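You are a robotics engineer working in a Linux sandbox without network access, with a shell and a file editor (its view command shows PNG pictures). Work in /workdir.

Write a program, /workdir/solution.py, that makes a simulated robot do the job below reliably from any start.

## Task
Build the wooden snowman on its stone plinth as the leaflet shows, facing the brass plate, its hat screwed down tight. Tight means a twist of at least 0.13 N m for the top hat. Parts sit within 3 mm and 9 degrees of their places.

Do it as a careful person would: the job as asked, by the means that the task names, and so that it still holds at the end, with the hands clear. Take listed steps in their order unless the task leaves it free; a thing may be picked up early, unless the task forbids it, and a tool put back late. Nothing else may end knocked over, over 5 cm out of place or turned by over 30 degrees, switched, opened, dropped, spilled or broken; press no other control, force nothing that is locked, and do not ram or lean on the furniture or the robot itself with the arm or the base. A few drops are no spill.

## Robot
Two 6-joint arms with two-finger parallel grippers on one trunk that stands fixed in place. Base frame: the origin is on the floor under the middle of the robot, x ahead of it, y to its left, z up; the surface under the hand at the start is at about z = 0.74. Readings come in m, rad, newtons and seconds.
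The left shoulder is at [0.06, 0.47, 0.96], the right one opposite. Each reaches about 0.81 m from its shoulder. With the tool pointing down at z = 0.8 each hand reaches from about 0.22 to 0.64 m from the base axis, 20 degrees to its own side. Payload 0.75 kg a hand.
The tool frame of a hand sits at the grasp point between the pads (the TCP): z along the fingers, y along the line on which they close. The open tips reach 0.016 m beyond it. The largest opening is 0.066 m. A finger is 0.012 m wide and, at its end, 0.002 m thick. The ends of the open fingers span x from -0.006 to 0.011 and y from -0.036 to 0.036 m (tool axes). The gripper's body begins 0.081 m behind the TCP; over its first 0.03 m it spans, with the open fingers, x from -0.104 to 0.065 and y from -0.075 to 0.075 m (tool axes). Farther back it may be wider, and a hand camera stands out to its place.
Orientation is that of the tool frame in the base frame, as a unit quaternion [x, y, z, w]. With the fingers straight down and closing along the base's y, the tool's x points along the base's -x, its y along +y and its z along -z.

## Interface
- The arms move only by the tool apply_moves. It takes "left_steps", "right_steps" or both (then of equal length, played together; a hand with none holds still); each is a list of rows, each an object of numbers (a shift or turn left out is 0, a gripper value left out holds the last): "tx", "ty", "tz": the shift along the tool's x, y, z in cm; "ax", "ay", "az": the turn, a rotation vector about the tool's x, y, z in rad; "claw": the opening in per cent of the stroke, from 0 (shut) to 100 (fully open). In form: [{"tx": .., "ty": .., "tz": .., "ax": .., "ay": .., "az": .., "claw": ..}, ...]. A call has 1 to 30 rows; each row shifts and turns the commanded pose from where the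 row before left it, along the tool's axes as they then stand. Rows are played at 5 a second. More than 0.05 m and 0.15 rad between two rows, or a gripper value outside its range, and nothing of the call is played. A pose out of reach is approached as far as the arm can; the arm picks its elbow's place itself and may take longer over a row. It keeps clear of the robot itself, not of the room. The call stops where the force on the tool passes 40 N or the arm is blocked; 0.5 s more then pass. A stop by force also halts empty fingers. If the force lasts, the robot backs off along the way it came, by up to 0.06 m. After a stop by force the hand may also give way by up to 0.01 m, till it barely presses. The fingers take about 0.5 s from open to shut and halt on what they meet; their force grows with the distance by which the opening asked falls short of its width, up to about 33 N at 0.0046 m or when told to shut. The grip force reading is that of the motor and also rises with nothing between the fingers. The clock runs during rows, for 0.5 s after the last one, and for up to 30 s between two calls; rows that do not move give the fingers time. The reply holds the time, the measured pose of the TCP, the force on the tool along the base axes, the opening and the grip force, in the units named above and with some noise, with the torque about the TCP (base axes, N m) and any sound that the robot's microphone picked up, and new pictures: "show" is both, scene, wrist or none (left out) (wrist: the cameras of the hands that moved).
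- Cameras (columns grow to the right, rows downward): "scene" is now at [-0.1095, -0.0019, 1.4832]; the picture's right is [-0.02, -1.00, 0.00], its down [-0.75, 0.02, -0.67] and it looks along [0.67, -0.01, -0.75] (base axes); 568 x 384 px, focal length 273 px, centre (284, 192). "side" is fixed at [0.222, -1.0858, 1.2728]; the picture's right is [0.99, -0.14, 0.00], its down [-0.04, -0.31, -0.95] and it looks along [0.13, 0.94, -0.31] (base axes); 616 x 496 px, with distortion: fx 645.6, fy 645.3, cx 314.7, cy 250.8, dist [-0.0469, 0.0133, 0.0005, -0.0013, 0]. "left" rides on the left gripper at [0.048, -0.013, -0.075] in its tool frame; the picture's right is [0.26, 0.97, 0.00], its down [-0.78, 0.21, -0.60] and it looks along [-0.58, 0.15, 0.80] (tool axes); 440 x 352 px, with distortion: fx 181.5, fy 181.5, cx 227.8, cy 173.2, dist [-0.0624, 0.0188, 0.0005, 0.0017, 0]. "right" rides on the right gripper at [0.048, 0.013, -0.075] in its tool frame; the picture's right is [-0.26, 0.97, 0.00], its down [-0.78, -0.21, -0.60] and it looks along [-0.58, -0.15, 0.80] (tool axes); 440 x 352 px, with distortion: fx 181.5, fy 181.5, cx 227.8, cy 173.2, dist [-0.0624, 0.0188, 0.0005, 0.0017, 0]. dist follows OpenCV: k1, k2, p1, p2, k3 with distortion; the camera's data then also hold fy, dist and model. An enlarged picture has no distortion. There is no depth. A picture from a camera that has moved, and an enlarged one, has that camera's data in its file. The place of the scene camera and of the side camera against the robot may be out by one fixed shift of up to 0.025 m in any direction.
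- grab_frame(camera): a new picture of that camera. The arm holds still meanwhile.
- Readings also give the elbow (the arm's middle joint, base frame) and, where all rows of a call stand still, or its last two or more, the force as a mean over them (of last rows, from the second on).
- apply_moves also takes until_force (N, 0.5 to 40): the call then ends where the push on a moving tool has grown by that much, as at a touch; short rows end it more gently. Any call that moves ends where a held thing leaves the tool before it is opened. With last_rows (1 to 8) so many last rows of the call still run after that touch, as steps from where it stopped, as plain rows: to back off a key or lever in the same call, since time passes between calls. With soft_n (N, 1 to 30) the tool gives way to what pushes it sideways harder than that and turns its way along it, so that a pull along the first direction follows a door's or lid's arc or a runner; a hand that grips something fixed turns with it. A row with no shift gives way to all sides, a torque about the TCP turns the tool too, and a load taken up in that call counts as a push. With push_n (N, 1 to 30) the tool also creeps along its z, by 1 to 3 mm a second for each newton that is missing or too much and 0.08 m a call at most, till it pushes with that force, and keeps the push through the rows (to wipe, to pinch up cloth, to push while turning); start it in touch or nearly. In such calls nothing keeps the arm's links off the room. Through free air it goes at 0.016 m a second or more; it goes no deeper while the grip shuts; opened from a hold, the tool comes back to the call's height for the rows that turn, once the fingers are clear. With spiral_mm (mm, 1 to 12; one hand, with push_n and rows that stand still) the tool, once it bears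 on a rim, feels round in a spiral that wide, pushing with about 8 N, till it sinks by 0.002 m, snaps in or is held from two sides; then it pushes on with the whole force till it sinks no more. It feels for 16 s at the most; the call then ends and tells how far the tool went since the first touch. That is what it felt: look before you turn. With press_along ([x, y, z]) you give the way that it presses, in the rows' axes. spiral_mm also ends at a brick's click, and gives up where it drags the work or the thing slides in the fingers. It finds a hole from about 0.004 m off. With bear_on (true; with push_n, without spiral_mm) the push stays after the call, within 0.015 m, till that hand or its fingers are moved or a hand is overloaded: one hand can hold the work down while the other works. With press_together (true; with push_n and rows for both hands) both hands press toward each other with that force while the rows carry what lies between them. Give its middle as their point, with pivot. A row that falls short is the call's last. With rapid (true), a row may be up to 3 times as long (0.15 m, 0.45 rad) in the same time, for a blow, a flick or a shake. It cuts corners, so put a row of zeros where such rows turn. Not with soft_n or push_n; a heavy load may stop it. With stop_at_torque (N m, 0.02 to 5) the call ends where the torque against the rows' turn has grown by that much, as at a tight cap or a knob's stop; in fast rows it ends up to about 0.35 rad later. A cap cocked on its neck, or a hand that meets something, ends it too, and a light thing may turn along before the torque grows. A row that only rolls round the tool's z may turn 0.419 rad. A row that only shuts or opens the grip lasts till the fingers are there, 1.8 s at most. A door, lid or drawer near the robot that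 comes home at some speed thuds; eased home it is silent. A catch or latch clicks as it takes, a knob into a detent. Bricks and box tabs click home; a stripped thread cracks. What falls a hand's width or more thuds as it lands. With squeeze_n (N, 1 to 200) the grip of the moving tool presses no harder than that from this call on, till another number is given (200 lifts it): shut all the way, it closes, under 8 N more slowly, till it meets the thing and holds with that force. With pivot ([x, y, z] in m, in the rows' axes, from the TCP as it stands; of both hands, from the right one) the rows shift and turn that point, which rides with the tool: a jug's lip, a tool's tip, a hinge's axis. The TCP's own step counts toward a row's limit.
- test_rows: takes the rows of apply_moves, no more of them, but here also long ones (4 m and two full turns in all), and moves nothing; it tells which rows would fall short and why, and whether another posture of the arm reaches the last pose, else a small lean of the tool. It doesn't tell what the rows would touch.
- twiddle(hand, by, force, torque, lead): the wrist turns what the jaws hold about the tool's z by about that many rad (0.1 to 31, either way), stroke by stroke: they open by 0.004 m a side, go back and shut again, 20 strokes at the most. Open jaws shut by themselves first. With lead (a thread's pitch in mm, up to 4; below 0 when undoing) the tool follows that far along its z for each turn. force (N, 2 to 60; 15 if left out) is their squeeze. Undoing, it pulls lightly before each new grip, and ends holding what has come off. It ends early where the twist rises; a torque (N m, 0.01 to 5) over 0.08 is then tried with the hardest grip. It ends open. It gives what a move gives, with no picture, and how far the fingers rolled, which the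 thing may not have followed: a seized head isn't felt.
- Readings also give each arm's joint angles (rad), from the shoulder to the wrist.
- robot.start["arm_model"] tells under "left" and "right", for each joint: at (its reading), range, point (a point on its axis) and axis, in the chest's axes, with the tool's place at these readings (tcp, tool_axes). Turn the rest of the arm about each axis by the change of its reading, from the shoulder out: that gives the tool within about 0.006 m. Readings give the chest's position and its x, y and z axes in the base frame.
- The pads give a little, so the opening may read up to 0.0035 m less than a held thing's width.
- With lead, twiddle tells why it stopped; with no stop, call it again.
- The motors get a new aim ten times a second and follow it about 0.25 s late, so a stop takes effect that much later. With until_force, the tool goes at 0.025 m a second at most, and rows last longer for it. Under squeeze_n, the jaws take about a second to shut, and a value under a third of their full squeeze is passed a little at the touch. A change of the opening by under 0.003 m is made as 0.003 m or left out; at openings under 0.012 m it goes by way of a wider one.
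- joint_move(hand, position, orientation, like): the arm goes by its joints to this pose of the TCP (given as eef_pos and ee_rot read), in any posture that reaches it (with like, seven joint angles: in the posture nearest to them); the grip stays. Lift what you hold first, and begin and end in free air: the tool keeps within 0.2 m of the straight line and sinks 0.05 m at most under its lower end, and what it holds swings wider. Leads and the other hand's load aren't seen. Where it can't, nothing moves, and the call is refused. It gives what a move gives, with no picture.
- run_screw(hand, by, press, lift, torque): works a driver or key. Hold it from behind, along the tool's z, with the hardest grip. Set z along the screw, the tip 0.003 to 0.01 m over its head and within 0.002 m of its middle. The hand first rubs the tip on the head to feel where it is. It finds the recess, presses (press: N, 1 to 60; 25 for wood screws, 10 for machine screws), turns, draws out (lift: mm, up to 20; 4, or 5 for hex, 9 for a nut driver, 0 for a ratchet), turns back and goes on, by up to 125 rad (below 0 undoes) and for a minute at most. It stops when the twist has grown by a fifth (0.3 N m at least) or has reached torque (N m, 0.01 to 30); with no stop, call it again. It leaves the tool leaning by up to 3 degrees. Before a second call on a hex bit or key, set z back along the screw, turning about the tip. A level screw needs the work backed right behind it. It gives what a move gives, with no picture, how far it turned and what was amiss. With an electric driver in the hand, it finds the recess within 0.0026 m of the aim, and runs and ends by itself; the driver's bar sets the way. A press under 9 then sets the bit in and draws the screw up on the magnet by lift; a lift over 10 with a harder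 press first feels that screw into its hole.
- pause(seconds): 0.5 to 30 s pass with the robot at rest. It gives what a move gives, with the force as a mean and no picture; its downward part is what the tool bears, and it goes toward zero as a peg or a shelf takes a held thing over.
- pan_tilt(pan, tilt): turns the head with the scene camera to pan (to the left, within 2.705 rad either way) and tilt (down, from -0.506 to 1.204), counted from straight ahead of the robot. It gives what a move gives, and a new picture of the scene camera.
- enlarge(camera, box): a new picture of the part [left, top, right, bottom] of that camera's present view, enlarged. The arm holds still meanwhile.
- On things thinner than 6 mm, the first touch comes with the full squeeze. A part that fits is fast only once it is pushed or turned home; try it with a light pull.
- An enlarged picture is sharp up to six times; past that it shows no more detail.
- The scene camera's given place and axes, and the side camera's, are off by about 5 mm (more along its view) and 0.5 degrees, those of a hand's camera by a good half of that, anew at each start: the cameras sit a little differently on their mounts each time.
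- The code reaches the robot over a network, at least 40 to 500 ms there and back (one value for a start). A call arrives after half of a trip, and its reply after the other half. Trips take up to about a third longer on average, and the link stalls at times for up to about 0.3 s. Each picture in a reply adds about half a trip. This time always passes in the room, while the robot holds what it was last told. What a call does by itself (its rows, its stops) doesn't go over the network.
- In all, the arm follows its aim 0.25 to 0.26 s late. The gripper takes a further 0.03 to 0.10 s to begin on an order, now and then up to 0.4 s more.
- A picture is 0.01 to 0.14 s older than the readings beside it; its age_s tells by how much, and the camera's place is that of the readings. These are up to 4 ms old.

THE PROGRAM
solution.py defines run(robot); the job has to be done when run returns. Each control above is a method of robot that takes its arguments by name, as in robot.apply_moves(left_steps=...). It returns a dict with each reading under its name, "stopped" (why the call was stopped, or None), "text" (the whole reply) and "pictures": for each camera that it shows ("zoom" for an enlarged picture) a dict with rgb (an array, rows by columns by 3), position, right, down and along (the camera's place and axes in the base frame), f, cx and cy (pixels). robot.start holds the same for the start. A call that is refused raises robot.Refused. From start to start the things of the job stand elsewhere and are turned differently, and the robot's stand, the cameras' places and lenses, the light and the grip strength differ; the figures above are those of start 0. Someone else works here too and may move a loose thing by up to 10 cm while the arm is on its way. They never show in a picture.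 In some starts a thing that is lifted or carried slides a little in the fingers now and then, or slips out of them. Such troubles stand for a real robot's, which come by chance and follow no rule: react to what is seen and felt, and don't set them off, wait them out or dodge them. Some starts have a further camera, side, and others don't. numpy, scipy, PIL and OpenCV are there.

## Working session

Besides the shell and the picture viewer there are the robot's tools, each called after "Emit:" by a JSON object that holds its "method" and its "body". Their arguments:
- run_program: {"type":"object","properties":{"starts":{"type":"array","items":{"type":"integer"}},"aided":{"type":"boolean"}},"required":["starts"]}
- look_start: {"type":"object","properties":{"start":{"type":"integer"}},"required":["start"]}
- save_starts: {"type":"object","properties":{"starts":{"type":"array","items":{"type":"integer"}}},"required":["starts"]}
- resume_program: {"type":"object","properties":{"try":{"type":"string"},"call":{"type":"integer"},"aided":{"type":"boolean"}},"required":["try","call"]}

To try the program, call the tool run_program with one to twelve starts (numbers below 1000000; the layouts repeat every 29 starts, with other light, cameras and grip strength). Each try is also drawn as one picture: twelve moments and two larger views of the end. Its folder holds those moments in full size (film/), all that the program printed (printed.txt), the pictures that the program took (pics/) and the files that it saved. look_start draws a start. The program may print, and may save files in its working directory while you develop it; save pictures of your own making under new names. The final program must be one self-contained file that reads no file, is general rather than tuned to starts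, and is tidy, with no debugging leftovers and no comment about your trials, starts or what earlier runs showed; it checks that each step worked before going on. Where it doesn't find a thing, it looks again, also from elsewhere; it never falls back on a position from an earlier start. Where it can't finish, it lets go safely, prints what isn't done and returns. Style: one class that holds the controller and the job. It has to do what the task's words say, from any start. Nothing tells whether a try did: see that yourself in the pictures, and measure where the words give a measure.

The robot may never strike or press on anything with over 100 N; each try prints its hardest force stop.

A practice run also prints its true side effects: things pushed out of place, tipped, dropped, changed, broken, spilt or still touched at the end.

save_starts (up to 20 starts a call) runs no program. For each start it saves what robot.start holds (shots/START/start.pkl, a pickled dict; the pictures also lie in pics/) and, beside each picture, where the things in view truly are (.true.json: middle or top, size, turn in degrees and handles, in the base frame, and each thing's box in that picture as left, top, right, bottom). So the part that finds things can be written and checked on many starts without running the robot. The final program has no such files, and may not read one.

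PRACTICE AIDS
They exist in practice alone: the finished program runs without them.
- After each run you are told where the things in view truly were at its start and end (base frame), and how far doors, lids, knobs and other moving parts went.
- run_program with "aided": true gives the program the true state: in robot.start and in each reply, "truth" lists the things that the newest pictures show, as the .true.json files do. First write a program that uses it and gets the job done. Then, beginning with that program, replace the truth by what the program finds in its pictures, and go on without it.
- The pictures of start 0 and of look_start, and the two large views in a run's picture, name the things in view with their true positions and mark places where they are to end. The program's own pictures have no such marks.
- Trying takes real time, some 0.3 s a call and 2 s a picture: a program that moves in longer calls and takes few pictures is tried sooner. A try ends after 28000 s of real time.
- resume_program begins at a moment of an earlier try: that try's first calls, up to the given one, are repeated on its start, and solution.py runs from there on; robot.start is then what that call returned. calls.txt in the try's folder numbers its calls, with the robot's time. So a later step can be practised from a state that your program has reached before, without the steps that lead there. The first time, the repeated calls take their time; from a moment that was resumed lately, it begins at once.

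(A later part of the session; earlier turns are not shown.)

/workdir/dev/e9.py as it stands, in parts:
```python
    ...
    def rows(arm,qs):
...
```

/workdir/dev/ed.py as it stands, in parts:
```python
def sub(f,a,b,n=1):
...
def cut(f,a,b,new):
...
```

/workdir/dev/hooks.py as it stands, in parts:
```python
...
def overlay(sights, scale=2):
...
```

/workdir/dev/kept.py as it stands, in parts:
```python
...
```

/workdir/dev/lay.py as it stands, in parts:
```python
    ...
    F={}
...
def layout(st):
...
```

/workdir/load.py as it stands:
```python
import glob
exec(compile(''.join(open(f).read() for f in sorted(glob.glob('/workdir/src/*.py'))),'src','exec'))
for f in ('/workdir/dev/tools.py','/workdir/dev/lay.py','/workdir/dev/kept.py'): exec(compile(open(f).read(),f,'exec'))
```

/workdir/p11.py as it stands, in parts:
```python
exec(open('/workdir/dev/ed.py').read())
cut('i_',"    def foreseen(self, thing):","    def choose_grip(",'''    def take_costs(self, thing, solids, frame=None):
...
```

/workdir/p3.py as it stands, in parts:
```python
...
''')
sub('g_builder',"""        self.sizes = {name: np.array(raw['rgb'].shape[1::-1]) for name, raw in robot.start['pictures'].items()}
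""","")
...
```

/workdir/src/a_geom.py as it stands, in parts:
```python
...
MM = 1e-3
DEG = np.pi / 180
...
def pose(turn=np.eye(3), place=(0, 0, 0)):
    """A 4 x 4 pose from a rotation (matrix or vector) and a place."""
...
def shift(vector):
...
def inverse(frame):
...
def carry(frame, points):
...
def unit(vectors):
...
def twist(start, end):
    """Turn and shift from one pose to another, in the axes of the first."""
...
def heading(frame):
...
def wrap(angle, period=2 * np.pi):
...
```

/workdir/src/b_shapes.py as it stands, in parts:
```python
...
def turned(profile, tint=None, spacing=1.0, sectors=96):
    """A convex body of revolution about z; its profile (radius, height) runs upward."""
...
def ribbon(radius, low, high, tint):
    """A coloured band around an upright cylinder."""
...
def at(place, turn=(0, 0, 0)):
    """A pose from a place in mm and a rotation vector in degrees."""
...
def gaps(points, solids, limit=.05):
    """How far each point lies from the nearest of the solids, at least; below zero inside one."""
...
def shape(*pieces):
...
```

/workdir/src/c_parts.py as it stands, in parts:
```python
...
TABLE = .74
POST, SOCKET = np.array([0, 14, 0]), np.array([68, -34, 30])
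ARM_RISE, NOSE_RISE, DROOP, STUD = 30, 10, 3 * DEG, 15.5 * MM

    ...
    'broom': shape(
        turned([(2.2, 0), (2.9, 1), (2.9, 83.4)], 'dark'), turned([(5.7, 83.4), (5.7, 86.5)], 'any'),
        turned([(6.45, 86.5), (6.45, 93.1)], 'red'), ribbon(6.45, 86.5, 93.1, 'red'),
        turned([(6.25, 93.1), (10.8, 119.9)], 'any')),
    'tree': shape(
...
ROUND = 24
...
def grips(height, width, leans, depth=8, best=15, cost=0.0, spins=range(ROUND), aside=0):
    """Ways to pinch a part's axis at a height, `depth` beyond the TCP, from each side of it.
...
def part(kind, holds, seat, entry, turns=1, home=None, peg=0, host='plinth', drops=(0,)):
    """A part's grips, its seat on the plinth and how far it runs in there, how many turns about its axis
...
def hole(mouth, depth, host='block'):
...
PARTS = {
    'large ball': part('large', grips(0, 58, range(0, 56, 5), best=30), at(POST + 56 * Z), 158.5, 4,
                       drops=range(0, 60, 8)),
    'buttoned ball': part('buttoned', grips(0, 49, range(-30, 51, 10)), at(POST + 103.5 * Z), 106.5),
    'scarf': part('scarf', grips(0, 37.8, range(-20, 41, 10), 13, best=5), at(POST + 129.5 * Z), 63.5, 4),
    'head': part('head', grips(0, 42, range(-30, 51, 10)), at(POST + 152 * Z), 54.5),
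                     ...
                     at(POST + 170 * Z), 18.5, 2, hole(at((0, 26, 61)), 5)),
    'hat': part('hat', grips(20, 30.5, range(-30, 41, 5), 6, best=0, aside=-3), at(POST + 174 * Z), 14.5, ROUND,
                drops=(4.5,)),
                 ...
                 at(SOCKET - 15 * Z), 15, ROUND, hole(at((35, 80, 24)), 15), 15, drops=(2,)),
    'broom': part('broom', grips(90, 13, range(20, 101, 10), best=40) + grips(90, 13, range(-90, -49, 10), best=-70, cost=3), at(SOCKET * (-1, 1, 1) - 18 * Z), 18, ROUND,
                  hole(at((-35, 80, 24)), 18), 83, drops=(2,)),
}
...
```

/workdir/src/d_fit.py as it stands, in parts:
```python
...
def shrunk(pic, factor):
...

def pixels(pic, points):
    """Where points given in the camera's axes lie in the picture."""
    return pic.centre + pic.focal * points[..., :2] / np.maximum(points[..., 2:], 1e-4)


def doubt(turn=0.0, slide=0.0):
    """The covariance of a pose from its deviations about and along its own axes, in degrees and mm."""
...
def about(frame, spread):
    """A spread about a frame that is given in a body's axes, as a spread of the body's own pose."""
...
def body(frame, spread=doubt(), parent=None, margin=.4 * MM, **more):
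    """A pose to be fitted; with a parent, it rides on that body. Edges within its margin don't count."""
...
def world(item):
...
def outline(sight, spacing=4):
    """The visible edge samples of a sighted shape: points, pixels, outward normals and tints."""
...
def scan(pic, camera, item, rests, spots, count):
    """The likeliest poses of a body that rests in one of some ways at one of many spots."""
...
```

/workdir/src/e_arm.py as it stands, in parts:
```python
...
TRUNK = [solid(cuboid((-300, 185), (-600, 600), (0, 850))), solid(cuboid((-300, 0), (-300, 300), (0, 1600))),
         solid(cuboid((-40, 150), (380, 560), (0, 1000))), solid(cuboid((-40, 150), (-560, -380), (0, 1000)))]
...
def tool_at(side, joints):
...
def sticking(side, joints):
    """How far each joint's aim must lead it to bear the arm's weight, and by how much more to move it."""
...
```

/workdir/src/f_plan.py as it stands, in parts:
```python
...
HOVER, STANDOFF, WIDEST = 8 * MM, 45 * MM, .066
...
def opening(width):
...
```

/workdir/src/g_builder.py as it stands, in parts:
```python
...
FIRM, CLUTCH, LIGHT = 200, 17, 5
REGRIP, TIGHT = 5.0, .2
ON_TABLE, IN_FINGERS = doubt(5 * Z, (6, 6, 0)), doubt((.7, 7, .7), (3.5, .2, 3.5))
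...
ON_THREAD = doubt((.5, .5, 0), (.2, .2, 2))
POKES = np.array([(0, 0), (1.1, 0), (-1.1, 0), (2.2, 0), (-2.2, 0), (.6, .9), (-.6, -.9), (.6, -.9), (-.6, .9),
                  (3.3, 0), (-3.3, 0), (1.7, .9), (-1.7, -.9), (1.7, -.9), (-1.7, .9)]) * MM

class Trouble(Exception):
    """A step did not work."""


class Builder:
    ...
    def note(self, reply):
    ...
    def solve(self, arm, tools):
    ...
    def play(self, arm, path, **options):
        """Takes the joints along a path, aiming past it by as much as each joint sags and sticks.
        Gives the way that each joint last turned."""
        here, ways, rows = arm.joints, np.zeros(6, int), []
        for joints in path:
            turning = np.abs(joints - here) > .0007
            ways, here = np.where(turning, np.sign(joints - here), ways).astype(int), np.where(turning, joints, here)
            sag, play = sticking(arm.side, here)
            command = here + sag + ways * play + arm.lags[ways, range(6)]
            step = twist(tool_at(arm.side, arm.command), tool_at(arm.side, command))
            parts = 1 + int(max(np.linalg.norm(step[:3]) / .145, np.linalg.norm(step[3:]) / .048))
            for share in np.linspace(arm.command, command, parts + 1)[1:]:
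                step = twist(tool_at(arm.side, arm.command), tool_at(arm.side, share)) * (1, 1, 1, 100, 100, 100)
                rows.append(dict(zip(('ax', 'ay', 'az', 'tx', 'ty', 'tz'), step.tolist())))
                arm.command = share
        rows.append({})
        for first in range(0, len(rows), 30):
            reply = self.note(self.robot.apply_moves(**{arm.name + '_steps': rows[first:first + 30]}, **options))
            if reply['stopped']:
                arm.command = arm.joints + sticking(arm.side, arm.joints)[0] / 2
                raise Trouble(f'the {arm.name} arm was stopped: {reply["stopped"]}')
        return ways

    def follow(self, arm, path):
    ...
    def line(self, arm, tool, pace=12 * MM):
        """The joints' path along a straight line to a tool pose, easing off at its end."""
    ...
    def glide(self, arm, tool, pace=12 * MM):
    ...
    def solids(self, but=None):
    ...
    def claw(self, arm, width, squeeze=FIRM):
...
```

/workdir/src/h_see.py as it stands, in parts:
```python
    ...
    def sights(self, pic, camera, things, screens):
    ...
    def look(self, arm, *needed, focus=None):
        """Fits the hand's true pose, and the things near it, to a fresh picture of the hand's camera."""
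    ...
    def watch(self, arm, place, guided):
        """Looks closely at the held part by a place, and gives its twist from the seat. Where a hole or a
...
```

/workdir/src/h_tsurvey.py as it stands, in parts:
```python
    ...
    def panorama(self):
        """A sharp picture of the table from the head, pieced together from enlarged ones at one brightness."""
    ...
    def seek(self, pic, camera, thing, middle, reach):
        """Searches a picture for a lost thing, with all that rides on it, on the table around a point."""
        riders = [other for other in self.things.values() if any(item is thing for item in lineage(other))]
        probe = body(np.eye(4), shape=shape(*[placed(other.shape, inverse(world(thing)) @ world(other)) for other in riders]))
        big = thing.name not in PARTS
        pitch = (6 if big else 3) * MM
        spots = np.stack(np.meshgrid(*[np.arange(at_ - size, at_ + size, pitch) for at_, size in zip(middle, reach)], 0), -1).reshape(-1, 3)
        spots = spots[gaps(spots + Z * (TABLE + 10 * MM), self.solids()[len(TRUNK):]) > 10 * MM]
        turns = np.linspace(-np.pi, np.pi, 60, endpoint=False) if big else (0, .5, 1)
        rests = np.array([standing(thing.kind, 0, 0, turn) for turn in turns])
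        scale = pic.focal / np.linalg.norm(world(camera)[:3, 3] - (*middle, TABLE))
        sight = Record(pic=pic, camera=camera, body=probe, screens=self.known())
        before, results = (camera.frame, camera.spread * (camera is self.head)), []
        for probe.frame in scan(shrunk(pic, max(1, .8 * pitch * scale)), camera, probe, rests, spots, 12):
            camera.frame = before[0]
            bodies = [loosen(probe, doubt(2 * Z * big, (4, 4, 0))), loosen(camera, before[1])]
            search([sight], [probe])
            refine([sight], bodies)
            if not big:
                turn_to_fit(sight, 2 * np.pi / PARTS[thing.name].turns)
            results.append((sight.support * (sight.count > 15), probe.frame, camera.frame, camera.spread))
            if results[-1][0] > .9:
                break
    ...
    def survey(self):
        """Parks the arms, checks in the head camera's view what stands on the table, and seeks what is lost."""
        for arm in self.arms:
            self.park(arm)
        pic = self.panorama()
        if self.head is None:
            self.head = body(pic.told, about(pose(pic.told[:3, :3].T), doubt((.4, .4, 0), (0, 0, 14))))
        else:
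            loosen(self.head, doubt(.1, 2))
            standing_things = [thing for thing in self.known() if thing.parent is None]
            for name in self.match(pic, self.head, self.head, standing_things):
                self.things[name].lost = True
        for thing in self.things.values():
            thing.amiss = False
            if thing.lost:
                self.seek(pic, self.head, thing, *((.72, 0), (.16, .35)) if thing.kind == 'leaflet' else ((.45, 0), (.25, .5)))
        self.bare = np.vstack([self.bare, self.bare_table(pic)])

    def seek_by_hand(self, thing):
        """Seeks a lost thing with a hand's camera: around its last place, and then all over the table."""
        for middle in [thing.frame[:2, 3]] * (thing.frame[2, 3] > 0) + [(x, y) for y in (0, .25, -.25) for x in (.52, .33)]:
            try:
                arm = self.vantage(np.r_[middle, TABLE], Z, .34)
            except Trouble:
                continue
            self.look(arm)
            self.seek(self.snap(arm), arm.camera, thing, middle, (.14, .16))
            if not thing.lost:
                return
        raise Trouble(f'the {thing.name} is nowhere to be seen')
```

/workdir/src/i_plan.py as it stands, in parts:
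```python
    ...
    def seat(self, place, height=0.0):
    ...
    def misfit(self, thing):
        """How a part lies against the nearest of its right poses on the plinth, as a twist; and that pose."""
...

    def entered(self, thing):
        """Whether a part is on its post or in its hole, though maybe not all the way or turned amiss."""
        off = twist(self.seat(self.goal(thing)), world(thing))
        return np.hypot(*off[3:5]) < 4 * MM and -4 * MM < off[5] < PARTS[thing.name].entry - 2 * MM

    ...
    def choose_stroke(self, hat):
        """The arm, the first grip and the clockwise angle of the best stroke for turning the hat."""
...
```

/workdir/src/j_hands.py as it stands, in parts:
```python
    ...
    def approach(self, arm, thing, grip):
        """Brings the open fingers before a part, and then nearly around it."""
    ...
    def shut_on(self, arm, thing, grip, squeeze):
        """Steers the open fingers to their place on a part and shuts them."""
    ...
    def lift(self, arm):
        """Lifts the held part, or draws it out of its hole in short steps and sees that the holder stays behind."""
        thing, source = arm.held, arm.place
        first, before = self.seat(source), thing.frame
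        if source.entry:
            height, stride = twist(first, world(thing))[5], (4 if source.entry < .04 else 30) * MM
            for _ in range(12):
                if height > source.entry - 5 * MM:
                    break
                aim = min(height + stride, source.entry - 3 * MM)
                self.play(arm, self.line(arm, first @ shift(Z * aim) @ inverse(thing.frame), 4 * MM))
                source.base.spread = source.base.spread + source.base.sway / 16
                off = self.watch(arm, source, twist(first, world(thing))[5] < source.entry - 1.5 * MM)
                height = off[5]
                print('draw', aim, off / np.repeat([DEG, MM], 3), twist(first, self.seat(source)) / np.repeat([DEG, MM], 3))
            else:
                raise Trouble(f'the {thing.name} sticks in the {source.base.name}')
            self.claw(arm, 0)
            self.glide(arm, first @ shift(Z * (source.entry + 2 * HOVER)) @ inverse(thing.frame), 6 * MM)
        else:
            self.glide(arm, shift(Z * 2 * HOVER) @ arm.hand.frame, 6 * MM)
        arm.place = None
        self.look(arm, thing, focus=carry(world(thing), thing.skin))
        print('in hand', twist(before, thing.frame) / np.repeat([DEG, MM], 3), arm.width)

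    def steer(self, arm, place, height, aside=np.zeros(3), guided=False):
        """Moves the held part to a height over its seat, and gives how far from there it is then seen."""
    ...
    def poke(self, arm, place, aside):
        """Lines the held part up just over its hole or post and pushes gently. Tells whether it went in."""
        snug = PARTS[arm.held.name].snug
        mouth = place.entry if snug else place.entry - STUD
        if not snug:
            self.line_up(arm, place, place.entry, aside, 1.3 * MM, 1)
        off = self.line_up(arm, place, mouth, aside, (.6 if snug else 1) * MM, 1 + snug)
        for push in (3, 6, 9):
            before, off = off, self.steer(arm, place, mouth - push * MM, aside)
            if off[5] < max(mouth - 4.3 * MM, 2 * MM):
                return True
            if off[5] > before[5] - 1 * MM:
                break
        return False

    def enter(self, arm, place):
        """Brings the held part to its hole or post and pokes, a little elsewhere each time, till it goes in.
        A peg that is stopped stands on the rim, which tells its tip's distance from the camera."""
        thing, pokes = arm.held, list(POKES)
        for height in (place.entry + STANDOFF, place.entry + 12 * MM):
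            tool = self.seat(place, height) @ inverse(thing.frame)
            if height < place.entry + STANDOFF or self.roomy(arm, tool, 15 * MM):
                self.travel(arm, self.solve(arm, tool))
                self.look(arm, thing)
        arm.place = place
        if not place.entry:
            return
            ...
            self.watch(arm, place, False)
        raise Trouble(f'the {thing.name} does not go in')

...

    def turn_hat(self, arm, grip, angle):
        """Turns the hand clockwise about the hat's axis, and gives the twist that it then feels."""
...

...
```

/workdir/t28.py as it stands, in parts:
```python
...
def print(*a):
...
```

View /workdir/m.png

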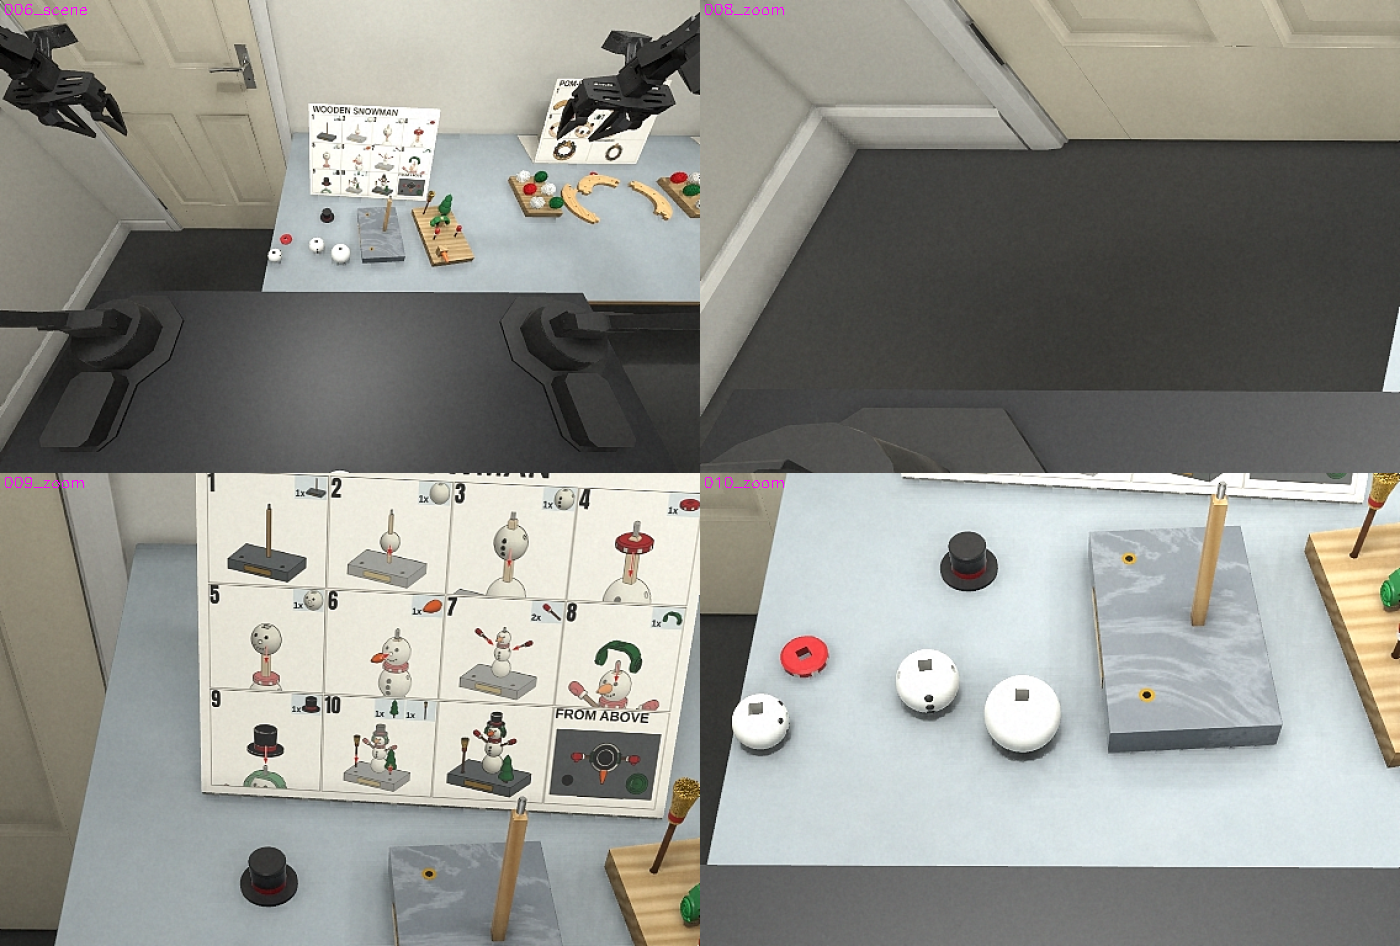

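```bash
cd /workdir; cat > dev/surv.py <<'EOF'
import json,pickle,os
from PIL import Image
def raw_of(f):
    raw=json.load(open(f)); raw['rgb']=np.array(Image.open(f[:-4]+'png').convert('RGB')); return raw
class FakeRobot:
    "replays the first panorama of a run"
    def __init__(s,run):
        s.d=f'/workdir/runs/{run}/pics'; st=int(run.split('start')[1])%29
        s.start=pickle.load(open(f'/workdir/shots/{st}/start.pkl','rb'))
        s.scene=[f for f in sorted(glob.glob(s.d+'/*_scene.json')) if '000_' not in f][0]
        s.z=iter(sorted(glob.glob(s.d+'/*_zoom.json')))
    def pan_tilt(s,**k): return dict(s.start,pictures=dict(scene=raw_of(s.scene)))
    def enlarge(s,**k): return dict(pictures=dict(zoom=raw_of(next(s.z))))
EOF
cat > t32.py <<'EOF'
exec(open('/workdir/load.py').read()); exec(open('/workdir/dev/surv.py').read()); exec(open('/workdir/dev/replay.py').read())
import sys
run=sys.argv[1]
b=Builder(FakeRobot(run)); pic=b.panorama()
b.head=body(pic.told, about(pose(pic.told[:3, :3].T), doubt((.4, .4, 0), (0, 0, 14))))
F=layout(int(run.split('start')[1])%29); print({k:(v[:3,3].round(3),round(heading(v)/DEG)) for k,v in F.items()})
ims=[]
_ref=refine
def refine(sights,bodies,*a):
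    _ref(sights,bodies,*a); s=sights[0]; print(world(s.body)[:3,3].round(3),round(heading(world(s.body))/DEG),s.count,round(s.support,2),(b.head.frame-pic.told)[2,3].round(4)); 
    im=overlay(sights,2); p=pixels(pic,carry(inverse(b.head.frame),F['plinth'][:3,3]+Z*.05)).astype(int)*2; ims.append(im[max(p[1]-300,0):p[1]+250,p[0]-250:p[0]+250])
b.seek(pic,b.head,b.things['plinth'],(.45,0),(.25,.5))
cv2.imwrite('/workdir/m.png',np.hstack(ims[:3]))
EOF
python3 t32.py 036_start30
```

```text
{'plinth': (array([ 0.42, -0.11,  0.74]), -176), 'large ball': (array([0.33, 0.01, 0.77]), 178), 'buttoned ball': (array([0.36, 0.09, 0.76]), -81), 'head': (array([0.33, 0.21, 0.76]), 9), 'scarf': (array([0.4 , 0.19, 0.74]), 123), 'hat': (array([0.5 , 0.06, 0.74]), 51), 'block': (array([ 0.42, -0.31,  0.74]), -81), 'leaflet': (array([ 0.68, -0.09,  0.74]), -94)}
[ 0.64 -0.18  0.74] 73 281 0.42 -0.0003
[ 0.41 -0.29  0.74] 9 335 0.61 0.0227
[ 0.64 -0.19  0.74] 74 289 0.39 -0.007
[ 0.4  -0.3   0.74] 9 340 0.51 0.0204
[ 0.54 -0.27  0.74] 14 325 0.37 -0.0029
[ 0.66 -0.18  0.74] 83 267 0.37 0.0034
[ 0.64 -0.03  0.74] 85 269 0.52 0.004
[ 0.69 -0.21  0.74] 178 245 0.31 0.0014
[ 0.52 -0.25  0.74] 68 312 0.32 0.0008
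[ 0.6  -0.25  0.74] 100 318 0.31 0.0001
[ 0.6  -0.23  0.74] 37 334 0.39 0.0078
[ 0.7  -0.24  0.74] 3 283 0.27 -0.0015
seek plinth [0.42, 0.61, 0.39, 0.51, 0.37, 0.37, 0.52, 0.31, 0.32, 0.31, 0.39, 0.27]
```

```bash
cd /workdir; cat dev/ed.py; cat > p12.py <<'EOF'
exec(open('/workdir/dev/ed.py').read())
sub('d_fit','''def pixels(pic, points):''','''def blanked(pic, camera, solids):
    """A picture without the edges that lie on some solids."""
    mask = np.ones(pic.size[::-1], np.float32)
    for item in solids:
        corners = carry(inverse(camera), item.corners)
        if corners[:, 2].min() > .02:
            cv2.fillConvexPoly(mask, cv2.convexHull(np.int32(pixels(pic, corners))), 0)
    return Record(**{**vars(pic), 'slopes': pic.slopes * cv2.erode(mask, np.ones((3, 3)))[..., None]})


def pixels(pic, points):''')
EOF
sed -n 1,60p src/b_shapes.py | grep -n -A14 "def solid" ; grep -n -A10 "def solids_at" src/*.py;  grep -n -A12 "def gaps" src/*.py
```

```text
def sub(f,a,b,n=1):
    f=f if '/' in f else __import__('glob').glob(f'/workdir/src/{f}*.py')[0]
    s=open(f).read(); assert s.count(a)>=1,(f,a); open(f,'w').write(s.replace(a,b) if n==0 else s.replace(a,b,n))
def cut(f,a,b,new):
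    "replace from marker a up to (not including) marker b"
    f=f if '/' in f else __import__('glob').glob(f'/workdir/src/{f}*.py')[0]
    s=open(f).read(); i=s.index(a); j=len(s) if b is None else s.index(b,i+1); open(f,'w').write(s[:i]+new+s[j:])
19:def solid(corners, tint=None):
20-    corners = np.reshape(corners, (-1, 3)) * MM
21-    hull, middle = ConvexHull(corners), (corners.min(0) + corners.max(0)) / 2
22-    return Record(planes=np.unique(hull.equations.round(6), axis=0), facets=corners[hull.simplices], tint=tint,
23-                  middle=middle, radius=np.linalg.norm(corners - middle, axis=1).max())
24-
25-
26-def between(start, end, spacing):
27-    count = max(1, round(np.linalg.norm(np.subtract(end, start)) / spacing))
28-    return start + np.subtract(end, start) * ((np.arange(count) + .5) / count)[:, None]
29-
30-
31-def polyhedron(corners, tint=None, creases=None, spacing=1.0):
32-    corners = np.reshape(corners, (-1, 3)).astype(float)
33-    hull, rows = ConvexHull(corners), [np.zeros((0, 11))]
src/b_shapes.py:138:def solids_at(piece, frame):
src/b_shapes.py-139-    back = inverse(frame)
src/b_shapes.py-140-    return [Record(planes=s.planes @ back, facets=carry(frame, s.facets), middle=carry(frame, s.middle),
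src/b_shapes.py-141-                   radius=s.radius, tint=s.tint) for s in piece.solids]
src/b_shapes.py-142-
src/b_shapes.py-143-
src/b_shapes.py-144-def placed(piece, frame):
src/b_shapes.py-145-    edges = piece.edges.copy()
src/b_shapes.py-146-    edges[:, :9] = (edges[:, :9].reshape(-1, 3) @ frame[:3, :3].T).reshape(-1, 9)
src/b_shapes.py-147-    edges[:, :3] += frame[:3, 3]
src/b_shapes.py-148-    return Record(edges=edges, solids=solids_at(piece, frame))
src/b_shapes.py:162:def gaps(points, solids, limit=.05):
src/b_shapes.py-163-    """How far each point lies from the nearest of the solids, at least; below zero inside one."""
src/b_shapes.py-164-    result = np.full(len(points), limit)
src/b_shapes.py-165-    low, high = points.min(0), points.max(0)
src/b_shapes.py-166-    for item in solids:
src/b_shapes.py-167-        if np.linalg.norm(item.middle - np.clip(item.middle, low, high)) < item.radius + limit:
src/b_shapes.py-168-            near = np.flatnonzero(((points - item.middle) ** 2).sum(1) < (item.radius + limit) ** 2)
src/b_shapes.py-169-            result[near] = np.minimum(result[near], (points[near] @ item.planes[:, :3].T + item.planes[:, 3]).max(1))
src/b_shapes.py-170-    return result
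src/b_shapes.py-171-
src/b_shapes.py-172-
src/b_shapes.py-173-def shape(*pieces):
src/b_shapes.py-174-    edges = np.vstack([piece.edges for piece in pieces])
```

```bash
cd /workdir; ls runs/036_start36; cat runs/036_start36/printed.txt | head -30; for r in 036_start36 036_start40 036_start41; do echo == $r; awk '/===== hat/{f=1} /===== (tree|broom)/{f=0} f' runs/$r/log.txt | grep -e STROKE -e twist -e rise -e '^hat' -e '^width' -e REPLY -e afresh | sed -e 's/   twist/t/' -e 's/   rise/R/' | python3 -c "
import sys,re
out=''
for l in sys.stdin:
    l=l.strip(); w=l.split()
    if w[0]=='t': out+=' t%.2f'%float(w[1])
    elif w[0]=='R': out+=' R%.2f'%float(w[1])
    elif w[0]=='width': out+='\nw%.1f'%(1e3*float(w[1]))
    elif w[0]=='hat': out+=' z='+l.strip(']').split()[-1]
    else: out+='\n'+l[:110]
print(out)
"; done
```

```text
calls.txt
film
film.png
log.txt
ov
pics
printed.txt
solution.py
st
state_broom_c1138.pkl
state_buttoned_ball_c121.pkl
state_earmuffs_c542.pkl
state_hat_c1080.pkl
state_head_c234.pkl
state_large_ball_c69.pkl
state_left_arm_c379.pkl
state_nose_c281.pkl
state_prep_c29.pkl
state_right_arm_c486.pkl
state_scarf_c199.pkl
state_tree_c1197.pkl
state_trouble_c1047.pkl
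state_trouble_c1050.pkl
state_trouble_c141.pkl
state_trouble_c508.pkl
state_trouble_c695.pkl
state_trouble_c776.pkl
state_trouble_c968.pkl
== 036_start36

w29.0
STROKE 2.345340473738939 left 0.0 5.497787143782138
w28.8 t0.08 t0.07 t0.05 t0.08 z=4.6
w29.0 t0.05 t0.03 t0.05 t0.07 z=4.43
w29.2 t0.03 t0.05 t0.06 t0.10 z=3.81
w28.8 t0.03 t0.06 t0.03 t0.00 z=3.09
w29.2 t0.07 t0.05 t0.12 t0.21 R0.07 R0.10 R0.07 R0.07 R0.09 R0.13 R0.13 R0.17 R0.07 R0.03 z=2.28
w29.4 t0.13
REPLY 695 apply_moves time: 1058.3 | left_eef_pos: [0.4257, 0.0709, 0.9418] | left_ee_rot: [0.07, 0.997, 0.019
Starting afresh: the left arm was stopped: stopped in row 8 (left hand): the held thing left the tool; the com
STROKE 2.699079397502442 left 10.000000000000012 2.356194490192345
w29.0 t0.15 t0.08 z=1.13
w28.8 t0.11 t0.04 z=1.03
w28.8 t0.10 t0.17 z=0.88
w28.8 t0.05 t0.17 R0.11 R0.10 R0.01 z=0.66
Starting afresh: the fingers do not get around the hat.
STROKE 2.582459456113688 left 4.999999999999992 2.356194490192345
w29.0 t0.10 t0.18 R-0.00 R-0.01 z=0.5
w29.2 t0.13 t0.17 R0.05 R0.10 R0.10 R0.10 R0.13 R0.15 R0.15 R0.18 R-0.01 z=-0.1
w29.6 t0.17 t0.23 R0.08 R0.02 z=0.01
w29.4 t0.21 R0.10 R-0.02 z=-0.02
w29.4 t0.21 R0.07 R0.09 R0.06 R0.08 R0.09 R0.12 R0.09 R0.11 R0.14 R-0.06 z=-0.02
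w29.8 t0.19
REPLY 968 apply_moves time: 1408.8 | left_eef_pos: [0.4532, 0.0926, 0.9421] | left_ee_rot: [0.711, 0.703, -0.0
Starting afresh: the left arm was stopped: stopped in row 10 (left hand): the force on the tool passed its lim
STROKE 2.6210848437058845 left 4.999999999999992 2.356194490192345
w29.6 t0.24 R0.10 R0.07 R0.10 R0.08 R0.09 R0.05 z=-0.09
w29.0 t0.18 t0.01
REPLY 1028 apply_moves time: 1484.2 | left_eef_pos: [0.4691, 0.11, 0.9377] | left_ee_rot: [0.72, 0.693, -0.003 R-0.06 R-0.06 z=-0.02
Starting afresh: the fingers do not get around the hat.
REPLY 1050 apply_moves time: 1514.3 | left_eef_pos: [0.49, 0.1307, 1.0085] | left_ee_rot: [-0.151, 0.985, 0.03
Starting afresh: the left arm was stopped: stopped in row 3 (left hand): the force on the tool passed its limi
STROKE 2.902820486620469 left 10.000000000000012 2.0943951023931953
w29.4 t0.25 R0.21
== 036_start40

w29.3
STROKE 3.709506504111997 left 14.999999999999996 1.5707963267948966
w29.3 t0.02 z=4.48
w29.7 t-0.01 z=4.01
w29.3 t-0.10 z=3.46
w29.5 t-0.02 z=3.21
w29.0 t0.02 z=3.03
w29.5 t-0.05 z=2.75
w29.0 t0.01 z=2.47
w29.3 t-0.04 z=2.19
w29.5 t-0.04 z=1.99
w29.0 t0.00 z=1.79
w29.5 t0.01 z=1.66
w29.0 t0.02 z=1.37
w29.5 t-0.03 z=1.17
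w29.0 t-0.03 z=0.93
w29.3 t-0.02 z=0.7
w29.3 t0.01 R-0.07 R0.01 z=0.43
w29.5 t-0.04 R-0.01 R-0.01 z=0.21
w29.3 t-0.08 R-0.01 R-0.03 z=-0.03
w29.5 t-0.01 R-0.04 R-0.04 z=-0.28
w29.0 t0.28 R0.14 R0.12 R0.12 R0.10 R0.17 R0.16 R0.14 R0.15 R0.15 R0.11 z=-0.29
w29.5 t0.27 R0.18 R0.20
== 036_start41

w28.8
STROKE 0.5714285714285714 left 0.0 5.497787143782138
w29.1 t-0.02 t0.05 t0.02 t0.05 z=3.55
w29.3 t0.02 t0.02 t0.11 t0.02 z=2.72
w29.4 t0.07 t0.03 t0.06 t0.00 z=1.9
w29.4 t0.09 t0.09 t0.03 t0.06 z=1.1
w29.4 t0.03 t0.08 t0.04 t0.12 z=0.02
w29.4 t0.17 R0.10 R0.15 R0.21
```

```bash
cd /workdir; grep -h "afresh" runs/03[3-6]*/log.txt | cut -c1-330 | sort | uniq -c | sort -rn | head -20; grep -l stop_at_torque dev/*.py runs/*/solution.py | head; ls runs/036_start41 runs/036_start40 | grep state; cat dev/e6.py
```

```text
      9 Starting afresh: the right arm is not where it was.
      8 Starting afresh: the earmuffs is not where it was.
      8 Starting afresh: the broom is not where it was.
      7 Starting afresh: the broom does not go in.
      5 Starting afresh: the left arm was stopped: stopped in row 4 (left hand): the force on the tool passed its limit at 40 N (the readings are from after the stop); the commanded pose is now the measured one.
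      3 Starting afresh: the plinth is not where it was.
      3 Starting afresh: the left arm was stopped: stopped in row 2 (left hand): the force on the tool passed its limit at 40 N (the readings are from after the stop); the commanded pose is now the measured one.
      2 Starting afresh: the fingers do not get around the hat.
      1 Starting afresh: the nose is not where it was.
      1 Starting afresh: the left arm was stopped: stopped in row 8 (left hand): the held thing left the tool; the commanded pose is now the measured one.
      1 Starting afresh: the left arm was stopped: stopped in row 6 (left hand): the force on the tool passed its limit at 40 N (the readings are from after the stop); the commanded pose is now the measured one.
      1 Starting afresh: the left arm was stopped: stopped in row 3 (left hand): the held thing left the tool; the commanded pose is now the measured one.
      1 Starting afresh: the left arm was stopped: stopped in row 3 (left hand): the force on the tool passed its limit at 40 N (the readings are from after the stop); the commanded pose is now the measured one.
      1 Starting afresh: the left arm was stopped: stopped in row 10 (left hand): the force on the tool passed its limit at 40 N (the readings are from after the stop); the commanded pose is now the measured one.
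      1 Starting afresh: the earmuffs sticks in the block.
      1 Starting afresh: no clear way for the left arm.
state_buttoned_ball_c116.pkl
state_earmuffs_c396.pkl
state_hat_c711.pkl
state_head_c183.pkl
state_large_ball_c79.pkl
state_left_arm_c266.pkl
state_nose_c226.pkl
state_prep_c33.pkl
state_right_arm_c356.pkl
state_scarf_c150.pkl
state_trouble_c1114.pkl
state_trouble_c1278.pkl
state_trouble_c1298.pkl
state_trouble_c1317.pkl
state_trouble_c1336.pkl
state_trouble_c1355.pkl
state_trouble_c908.pkl
state_broom_c1618.pkl
state_buttoned_ball_c104.pkl
state_earmuffs_c368.pkl
state_hat_c481.pkl
state_head_c175.pkl
state_large_ball_c68.pkl
state_left_arm_c278.pkl
state_nose_c220.pkl
state_prep_c27.pkl
state_right_arm_c326.pkl
state_scarf_c138.pkl
state_tree_c579.pkl
state_trouble_c1093.pkl
state_trouble_c1285.pkl
state_trouble_c1480.pkl
state_trouble_c1606.pkl
state_trouble_c754.pkl
state_trouble_c925.pkl
def run(robot):
    b=revive(robot,glob.glob('/workdir/runs/026_start2/state_earmuffs*')[0]); b.watch=('mitten arm','top hat','earmuff band','snowman head')
    try:
        for n in list(PARTS)[8:]: b.mount(n); b.dump(n); b.watch=None
    except Exception: print(traceback.format_exc())
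```

```bash
cd /workdir; cp -r src src_p11; cat > p12.py <<'EOF'
exec(open('/workdir/dev/ed.py').read())
sub('d_fit','''def pixels(pic, points):''','''def blanked(pic, camera, solids):
    """A picture without the edges that lie on some solids."""
    mask = np.ones(pic.size[::-1], np.float32)
    for item in solids:
        corners = carry(inverse(camera), item.facets.reshape(-1, 3))
        if corners[:, 2].min() > .02:
            cv2.fillConvexPoly(mask, cv2.convexHull(np.int32(pixels(pic, corners))), 0)
    return Record(**{**vars(pic), 'slopes': pic.slopes * cv2.erode(mask, np.ones((3, 3)))[..., None]})


def pixels(pic, points):''')
sub('h_tsurvey','''        spots = spots[gaps(spots + Z * (TABLE + 10 * MM), self.solids()[len(TRUNK):]) > 10 * MM]
''','''        taken = self.solids()[len(TRUNK):]
        spots = spots[gaps(spots + Z * (TABLE + 10 * MM), taken) > 10 * MM]
''')
sub('h_tsurvey','''        for probe.frame in scan(shrunk(pic, max(1, .8 * pitch * scale)), camera, probe, rests, spots, 12):
''','''        coarse = blanked(shrunk(pic, max(1, .8 * pitch * scale)), world(camera), taken)
        for probe.frame in scan(coarse, camera, probe, rests, spots, 12):
''')
sub('h_tsurvey','''        for thing in self.things.values():
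            thing.amiss = False''','''        for thing in list(self.things.values()) * 2:
            thing.amiss = False''')
sub('h_tsurvey','''        for middle in [thing.frame[:2, 3]] * (thing.frame[2, 3] > 0) + [(x, y) for y in (0, .25, -.25) for x in (.52, .33)]:
''','''        last = [thing.frame[:2, 3]] if thing.frame[:2, 3].any() else []
        for middle in last + [(x, y) for y in (0, .25, -.25) for x in (.52, .33)]:
''')
# broom
sub('c_parts','''        turned([(2.2, 0), (2.9, 1), (2.9, 83.4)], 'dark'), turned([(5.7, 83.4), (5.7, 86.5)], 'any'),
        turned([(6.45, 86.5), (6.45, 93.1)], 'red'), ribbon(6.45, 86.5, 93.1, 'red'),
        turned([(6.25, 93.1), (10.8, 119.9)], 'any')),''','''        turned([(2.2, 0), (2.9, 1), (2.9, 84.2)], 'dark'), turned([(5.7, 84.2), (5.7, 87.3)], 'any'),
        turned([(6.45, 87.3), (6.45, 93.9)], 'red'), ribbon(6.45, 87.3, 93.9, 'red'),
        turned([(6.25, 93.9), (10.8, 120.7)], 'any')),''')
sub('c_parts','''    'broom': part('broom', grips(90, 13, range(20, 101, 10), best=40) + grips(90, 13, range(-90, -49, 10), best=-70, cost=3), at(SOCKET * (-1, 1, 1) - 18 * Z), 18, ROUND,
                  hole(at((-35, 80, 24)), 18), 83, drops=(2,)),''','''    'broom': part('broom', grips(90.8, 13, range(20, 101, 10), best=40) + grips(90.8, 13, range(-90, -49, 10), best=-70, cost=3),
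                  at(SOCKET * (-1, 1, 1) - 18 * Z), 18, ROUND, hole(at((-35, 80, 24)), 18), 84, drops=(2,)),''')
sub('c_parts',"best=0, aside=-3)","best=0, aside=-1)")
sub('c_parts',"ARM_RISE, NOSE_RISE, DROOP, STUD = 30, 10, 3 * DEG, 15.5 * MM","ARM_RISE, NOSE_RISE, DROOP, STUD, PITCH = 30, 10, 3 * DEG, 15.5 * MM, 1 * MM")
cut('g_builder','POKES = ','\n\nclass Trouble','''POKES = np.array([(0, 0), (0, 0), (1.1, 0), (-1.1, 0), (.5, .8), (-.5, -.8), (2.2, 0), (-2.2, 0),
                  (.5, -.8), (-.5, .8), (3.3, 0), (-3.3, 0)]) * MM
''')
cut('g_builder','        here, ways, rows = arm.joints','        rows.append({})','''        here, ways, aims, rows = arm.joints, [np.zeros(6, int)], [], []
        for joints in path:
            turning = np.abs(joints - here) > .0007
            ways.append(np.where(turning, np.sign(joints - here), ways[-1]).astype(int))
            here = np.where(turning, joints, here)
            sag, play = sticking(arm.side, here)
            aims.append(here + sag + ways[-1] * play + arm.lags[ways[-1], range(6)])
        first_ways = np.array(ways)[np.abs(ways).argmax(0), range(6)]
        sag, play = sticking(arm.side, arm.joints)
        for command in [arm.joints + sag + first_ways * np.maximum(play - .004, 0), *aims]:
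            step = twist(tool_at(arm.side, arm.command), tool_at(arm.side, command))
            parts = 1 + int(max(np.linalg.norm(step[:3]) / .145, np.linalg.norm(step[3:]) / .048))
            for share in np.linspace(arm.command, command, parts + 1)[1:]:
                step = twist(tool_at(arm.side, arm.command), tool_at(arm.side, share)) * (1, 1, 1, 100, 100, 100)
                rows.append(dict(zip(('ax', 'ay', 'az', 'tx', 'ty', 'tz'), step.tolist())))
                arm.command = share
''')
sub('g_builder','''reply["stopped"]}')
        return ways
''','''reply["stopped"]}')
        return ways[-1]
''')
cut('j_hands','        for push in (3, 6, 9):','    def enter','''        for push in (3, 6, 8, 10):
            before, off = off, self.steer(arm, place, mouth - push * MM, aside)
            if off[5] < max(mouth - 4.3 * MM, 2 * MM):
                return True
            if off[5] > max(before[5] - 1 * MM, mouth - 1.2 * MM):
                break
        return False

''')
sub('j_hands',"thing, pokes = arm.held, list(POKES)","thing, mends = arm.held, []")
cut('j_hands','''        for _ in range(12):
            ray = unit''',"        raise Trouble(f'the {thing.name} does not go in')",'''        for poke in POKES:
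            ray = unit(carry(inverse(self.seat(place, place.entry)), world(arm.camera)[:3, 3]))
            mend = np.clip(np.median(mends or [0]), -2.5 * MM, 2.5 * MM)
            if self.poke(arm, place, np.dot(poke - (mend, 0), [unit(ray * (1, 1, 0)), unit(np.cross(Z, ray))])):
                return
            height = twist(self.seat(place), world(thing))[5]
            if PARTS[thing.name].peg and ray[2] > .4:
                mends.append((place.entry - .4 * MM - height) * np.hypot(*ray[:2]) / ray[2])
            print('MEND', np.divide(mends, MM))
            self.play(arm, self.line(arm, shift(self.seat(place)[:3, 2] * (place.entry + 7 * MM - height)) @ arm.hand.frame))
            self.watch(arm, place, False)
''')
cut('j_hands','    def turn_hat',None,'''    def turn_hat(self, arm, hat, start, first, last):
        """Turns the hand along the hat's thread between two clockwise angles from a pose. Gives the twist that it then feels."""
        angles, hold = np.linspace(first, last, 2 + int(abs(last - first) / .125))[1:], inverse(world(hat)) @ start
        turns = np.array([pose(-Z * angle, -Z * PITCH * angle / (2 * np.pi)) for angle in angles])
        self.play(arm, self.solve(arm, world(hat) @ turns @ hold))
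        return -arm.torque

    def felt_twist(self, arm):
        return -np.mean([arm.torque] + [self.note(self.robot.pause(seconds=.5)) and arm.torque for _ in range(2)])

    def screw(self, hat):
        """Turns the hat down stroke by stroke with a grip that slips at the end of the thread, and then
        a little further with the hardest grip. It is tight when the twist has risen enough over the idle one."""
        arm, grip, sweep = self.choose_stroke(hat)
        marks = np.linspace(0, sweep - HEAVE, 1 + int(np.ceil((sweep - HEAVE) / 1.5)))
        hat.sway, twists = ON_THREAD, [.04]
        self.approach(arm, hat, grip)
        for _ in range(int(9 * 2 * np.pi / marks[-1])):
            self.shut_on(arm, hat, grip, CLUTCH)
            start, height, tight = arm.hand.frame, self.misfit(hat)[0][5], False
            for first, last in zip(marks, marks[1:]):
                twists.append(self.turn_hat(arm, hat, start, first, last))
                idle = np.clip(np.median(twists), 0, .08)
                print('   twist', twists[-1], idle)
                if height - PITCH * last / (2 * np.pi) < .8 * MM and twists[-1] > idle + .09:
                    self.claw(arm, 0)
                    self.turn_hat(arm, hat, start, last, last + HEAVE)
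                    last, rise = last + HEAVE, self.felt_twist(arm) - idle
                    print('   rise', rise)
                    tight = rise > TIGHT
                    break
            self.claw(arm, opening(grip.width))
            if tight:
                self.glide(arm, arm.hand.frame @ shift(-Z * STANDOFF))
            else:
                self.turn_hat(arm, hat, start, last, 0)
            hat.spread, hat.parent.spread = hat.spread + ON_THREAD / 4, hat.parent.spread + ON_TABLE / 16
            self.look(arm, hat)
            print('hat', self.misfit(hat)[0] / np.repeat([DEG, MM], 3))
            if tight:
                return
        raise Trouble('the hat does not come tight')

''')
sub('g_builder','REGRIP, TIGHT = 5.0, .2','REGRIP, TIGHT, HEAVE = 5.0, .15, .3')
EOF
python3 p12.py && python3 t32.py 036_start30 | tail -3; cat > t33.py <<'EOF'
exec(open('/workdir/load.py').read()); exec(open('/workdir/dev/surv.py').read())
import sys,time
class T(Builder):
    def park(s,arm): pass
for run in sys.argv[1:]:
    t=time.time(); b=T(FakeRobot(run)); b.survey(); F=layout(int(run.split('start')[1])%29); print(run,'time',round(time.time()-t,1))
    for n,f in F.items():
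        th=b.things[n]; per=np.pi/2 if n in('large ball','scarf') else .001 if n=='hat' else 2*np.pi
        print('  ',n,'LOST' if th.lost else ((th.frame[:2,3]-f[:2,3])*1e3).round(0), round(wrap(heading(th.frame)-heading(f),per)/DEG),end=';')
    print()
EOF
python3 t33.py 036_start30 036_start36 036_start40 036_start41
```

```text
[ 0.6  -0.23  0.74] 37 334 0.39 0.0078
[ 0.7  -0.24  0.74] 3 283 0.27 -0.0015
seek plinth [0.42, 0.61, 0.39, 0.51, 0.37, 0.37, 0.52, 0.31, 0.32, 0.31, 0.39, 0.27]
seek plinth [0.42, 0.61, 0.39, 0.51, 0.37, 0.37, 0.52, 0.31, 0.32, 0.31, 0.39, 0.27]
seek block [0.86, 0.51, 0.85, 0.85, 0.26, 0.41, 0.38, 0.26, 0.4, 0.21, 0.23, 0.37]
seek leaflet [1.0]
seek large ball [0.97]
seek buttoned ball [0.22, 0.48, 0.94]
seek scarf [0.91]
seek head [0.89, 0.89, 0.6, 0.57, 0.55, 0.54, 0.56, 0.47, 0.33, 0.39, 0.57, 0.67]
seek hat [0.97]
seek plinth [0.97]
036_start30 time 18.1
   plinth [-8. 13.] -1;   large ball [-8. 15.] 0;   buttoned ball [-7. 14.] -2;   head [-6. 16.] -3;   scarf [-6. 16.] 5;   hat [-6. 15.] 0;   block [-9. 13.] 0;   leaflet [123.  25.] -159;
seek plinth [0.93]
seek block [0.83, 0.83, 0.51, 0.22, 0.51, 0.43, 0.25, 0.39, 0.35, 0.2, 0.18, 0.19]
seek leaflet [1.0]
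seek large ball [0.3, 1.0]
seek buttoned ball [0.92]
seek scarf [0.9, 0.44, 0.35, 0.47, 0.39, 0.22, 0.53, 0.57, 0.48, 0.38, 0.39, 0.29]
seek head [0.86, 0.88, 0.51, 0.64, 0.49, 0.51, 0.48, 0.55, 0.32, 0.41, 0.26, 0.37]
seek hat [0.99]
036_start36 time 16.3
   plinth [13. -1.] 0;   large ball [14. -1.] 2;   buttoned ball [14. -1.] -2;   head [15. -1.] 3;   scarf [14. -1.] -6;   hat [14. -0.] 0;   block [15. -1.] 0;   leaflet [60. -3.] 168;
seek plinth [0.92]
seek block [0.83, 0.51, 0.48, 0.26, 0.21, 0.33, 0.38, 0.4, 0.2, 0.31, 0.3, 0.19]
seek leaflet [1.0]
seek large ball [1.0]
seek buttoned ball [0.43, 0.99]
seek scarf [0.92]
seek head [0.99]
seek hat [1.0]
036_start40 time 14.9
   plinth [5. 2.] 1;   large ball [5. 3.] -1;   buttoned ball [5. 3.] 1;   head [6. 3.] 0;   scarf [5. 3.] -4;   hat [6. 3.] 0;   block [6. 2.] 1;
seek plinth [0.4, 0.9]
seek block [0.86, 0.47, 0.86, 0.4, 0.37, 0.3, 0.25, 0.34, 0.29, 0.3, 0.32, 0.31]
seek leaflet [1.0]
seek large ball [0.99]
seek buttoned ball [0.95]
seek scarf [0.88, 0.89, 0.58, 0.56, 0.54, 0.57, 0.35, 0.41, 0.4, 0.57, 0.4, 0.44]
seek head [0.89, 0.9, 0.58, 0.45, 0.56, 0.52, 0.27, 0.4, 0.57, 0.55, 0.54, 0.44]
seek hat [0.95]
036_start41 time 15.7
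   plinth [10. -0.] 1;   large ball [10. -0.] -7;   buttoned ball [10. -0.] 2;   head [11. -0.] 0;   scarf [10. -1.] -5;   hat [10.  0.] 0;   block [12. -1.] 1;   leaflet [80. -8.] 180;
```

```bash
cd /workdir; cat dev/lay.py; cat > t34.py <<'EOF'
exec(open('/workdir/load.py').read()); exec(open('/workdir/dev/surv.py').read()); exec(open('/workdir/dev/replay.py').read())
import sys,time
class T(Builder):
    def park(s,arm): pass
    def panorama(s): s.pic=Builder.panorama(s); return s.pic
ims=[]
for run in sys.argv[1:]:
    b=T(FakeRobot(run)); b.survey(); th=b.things['leaflet']; print(th.frame[:3,3],heading(th.frame)/DEG)
    s=Record(pic=b.pic,camera=b.head,body=th,screens=[]); print(len(outline(s).points)); ims.append(cv2.resize(overlay([s],1),None,fx=.8,fy=.8))
w=min(i.shape[1] for i in ims); cv2.imwrite('/workdir/m.png',np.vstack([i[:,:w] for i in ims]))
EOF
python3 t34.py 036_start30 036_start41 | grep -v seek
```

```text
import json,glob
NAMES={'large snowball':'large ball','buttoned snowball':'buttoned ball','scarf ring':'scarf','snowman head':'head','top hat':'hat','stone plinth':'plinth','trimmings block':'block','leaflet':'leaflet'}
def frames_from_truth(things):
    F={}
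    for t in things:
        n=NAMES.get(t['name'])
        if n:
            c=np.array(t['centre']); c[2]=TABLE+{'large ball':.026,'buttoned ball':.0215,'scarf':.0045,'head':.018}.get(n,0)
            F[n]=pose(Z*t['yaw']*DEG,c)
    return F
def layout(st):
    F=frames_from_truth([t for f in glob.glob(f'/workdir/shots/{st}/pics/*.true.json') for t in json.load(open(f))['things']])
    return F
ALLN={'large snowball':'large','buttoned snowball':'buttoned','scarf ring':'scarf','snowman head':'head','top hat':'hat','stone plinth':'plinth','trimmings block':'block','earmuff band':'earmuffs','carrot nose':'nose','mitten arm':'arm','toy broom':'broom','tall fir tree':'tree'}
[ 0.81 -0.06  0.74] 106.65137644980479
31
[0.8  0.1  0.74] 82.53622322013761
32
```

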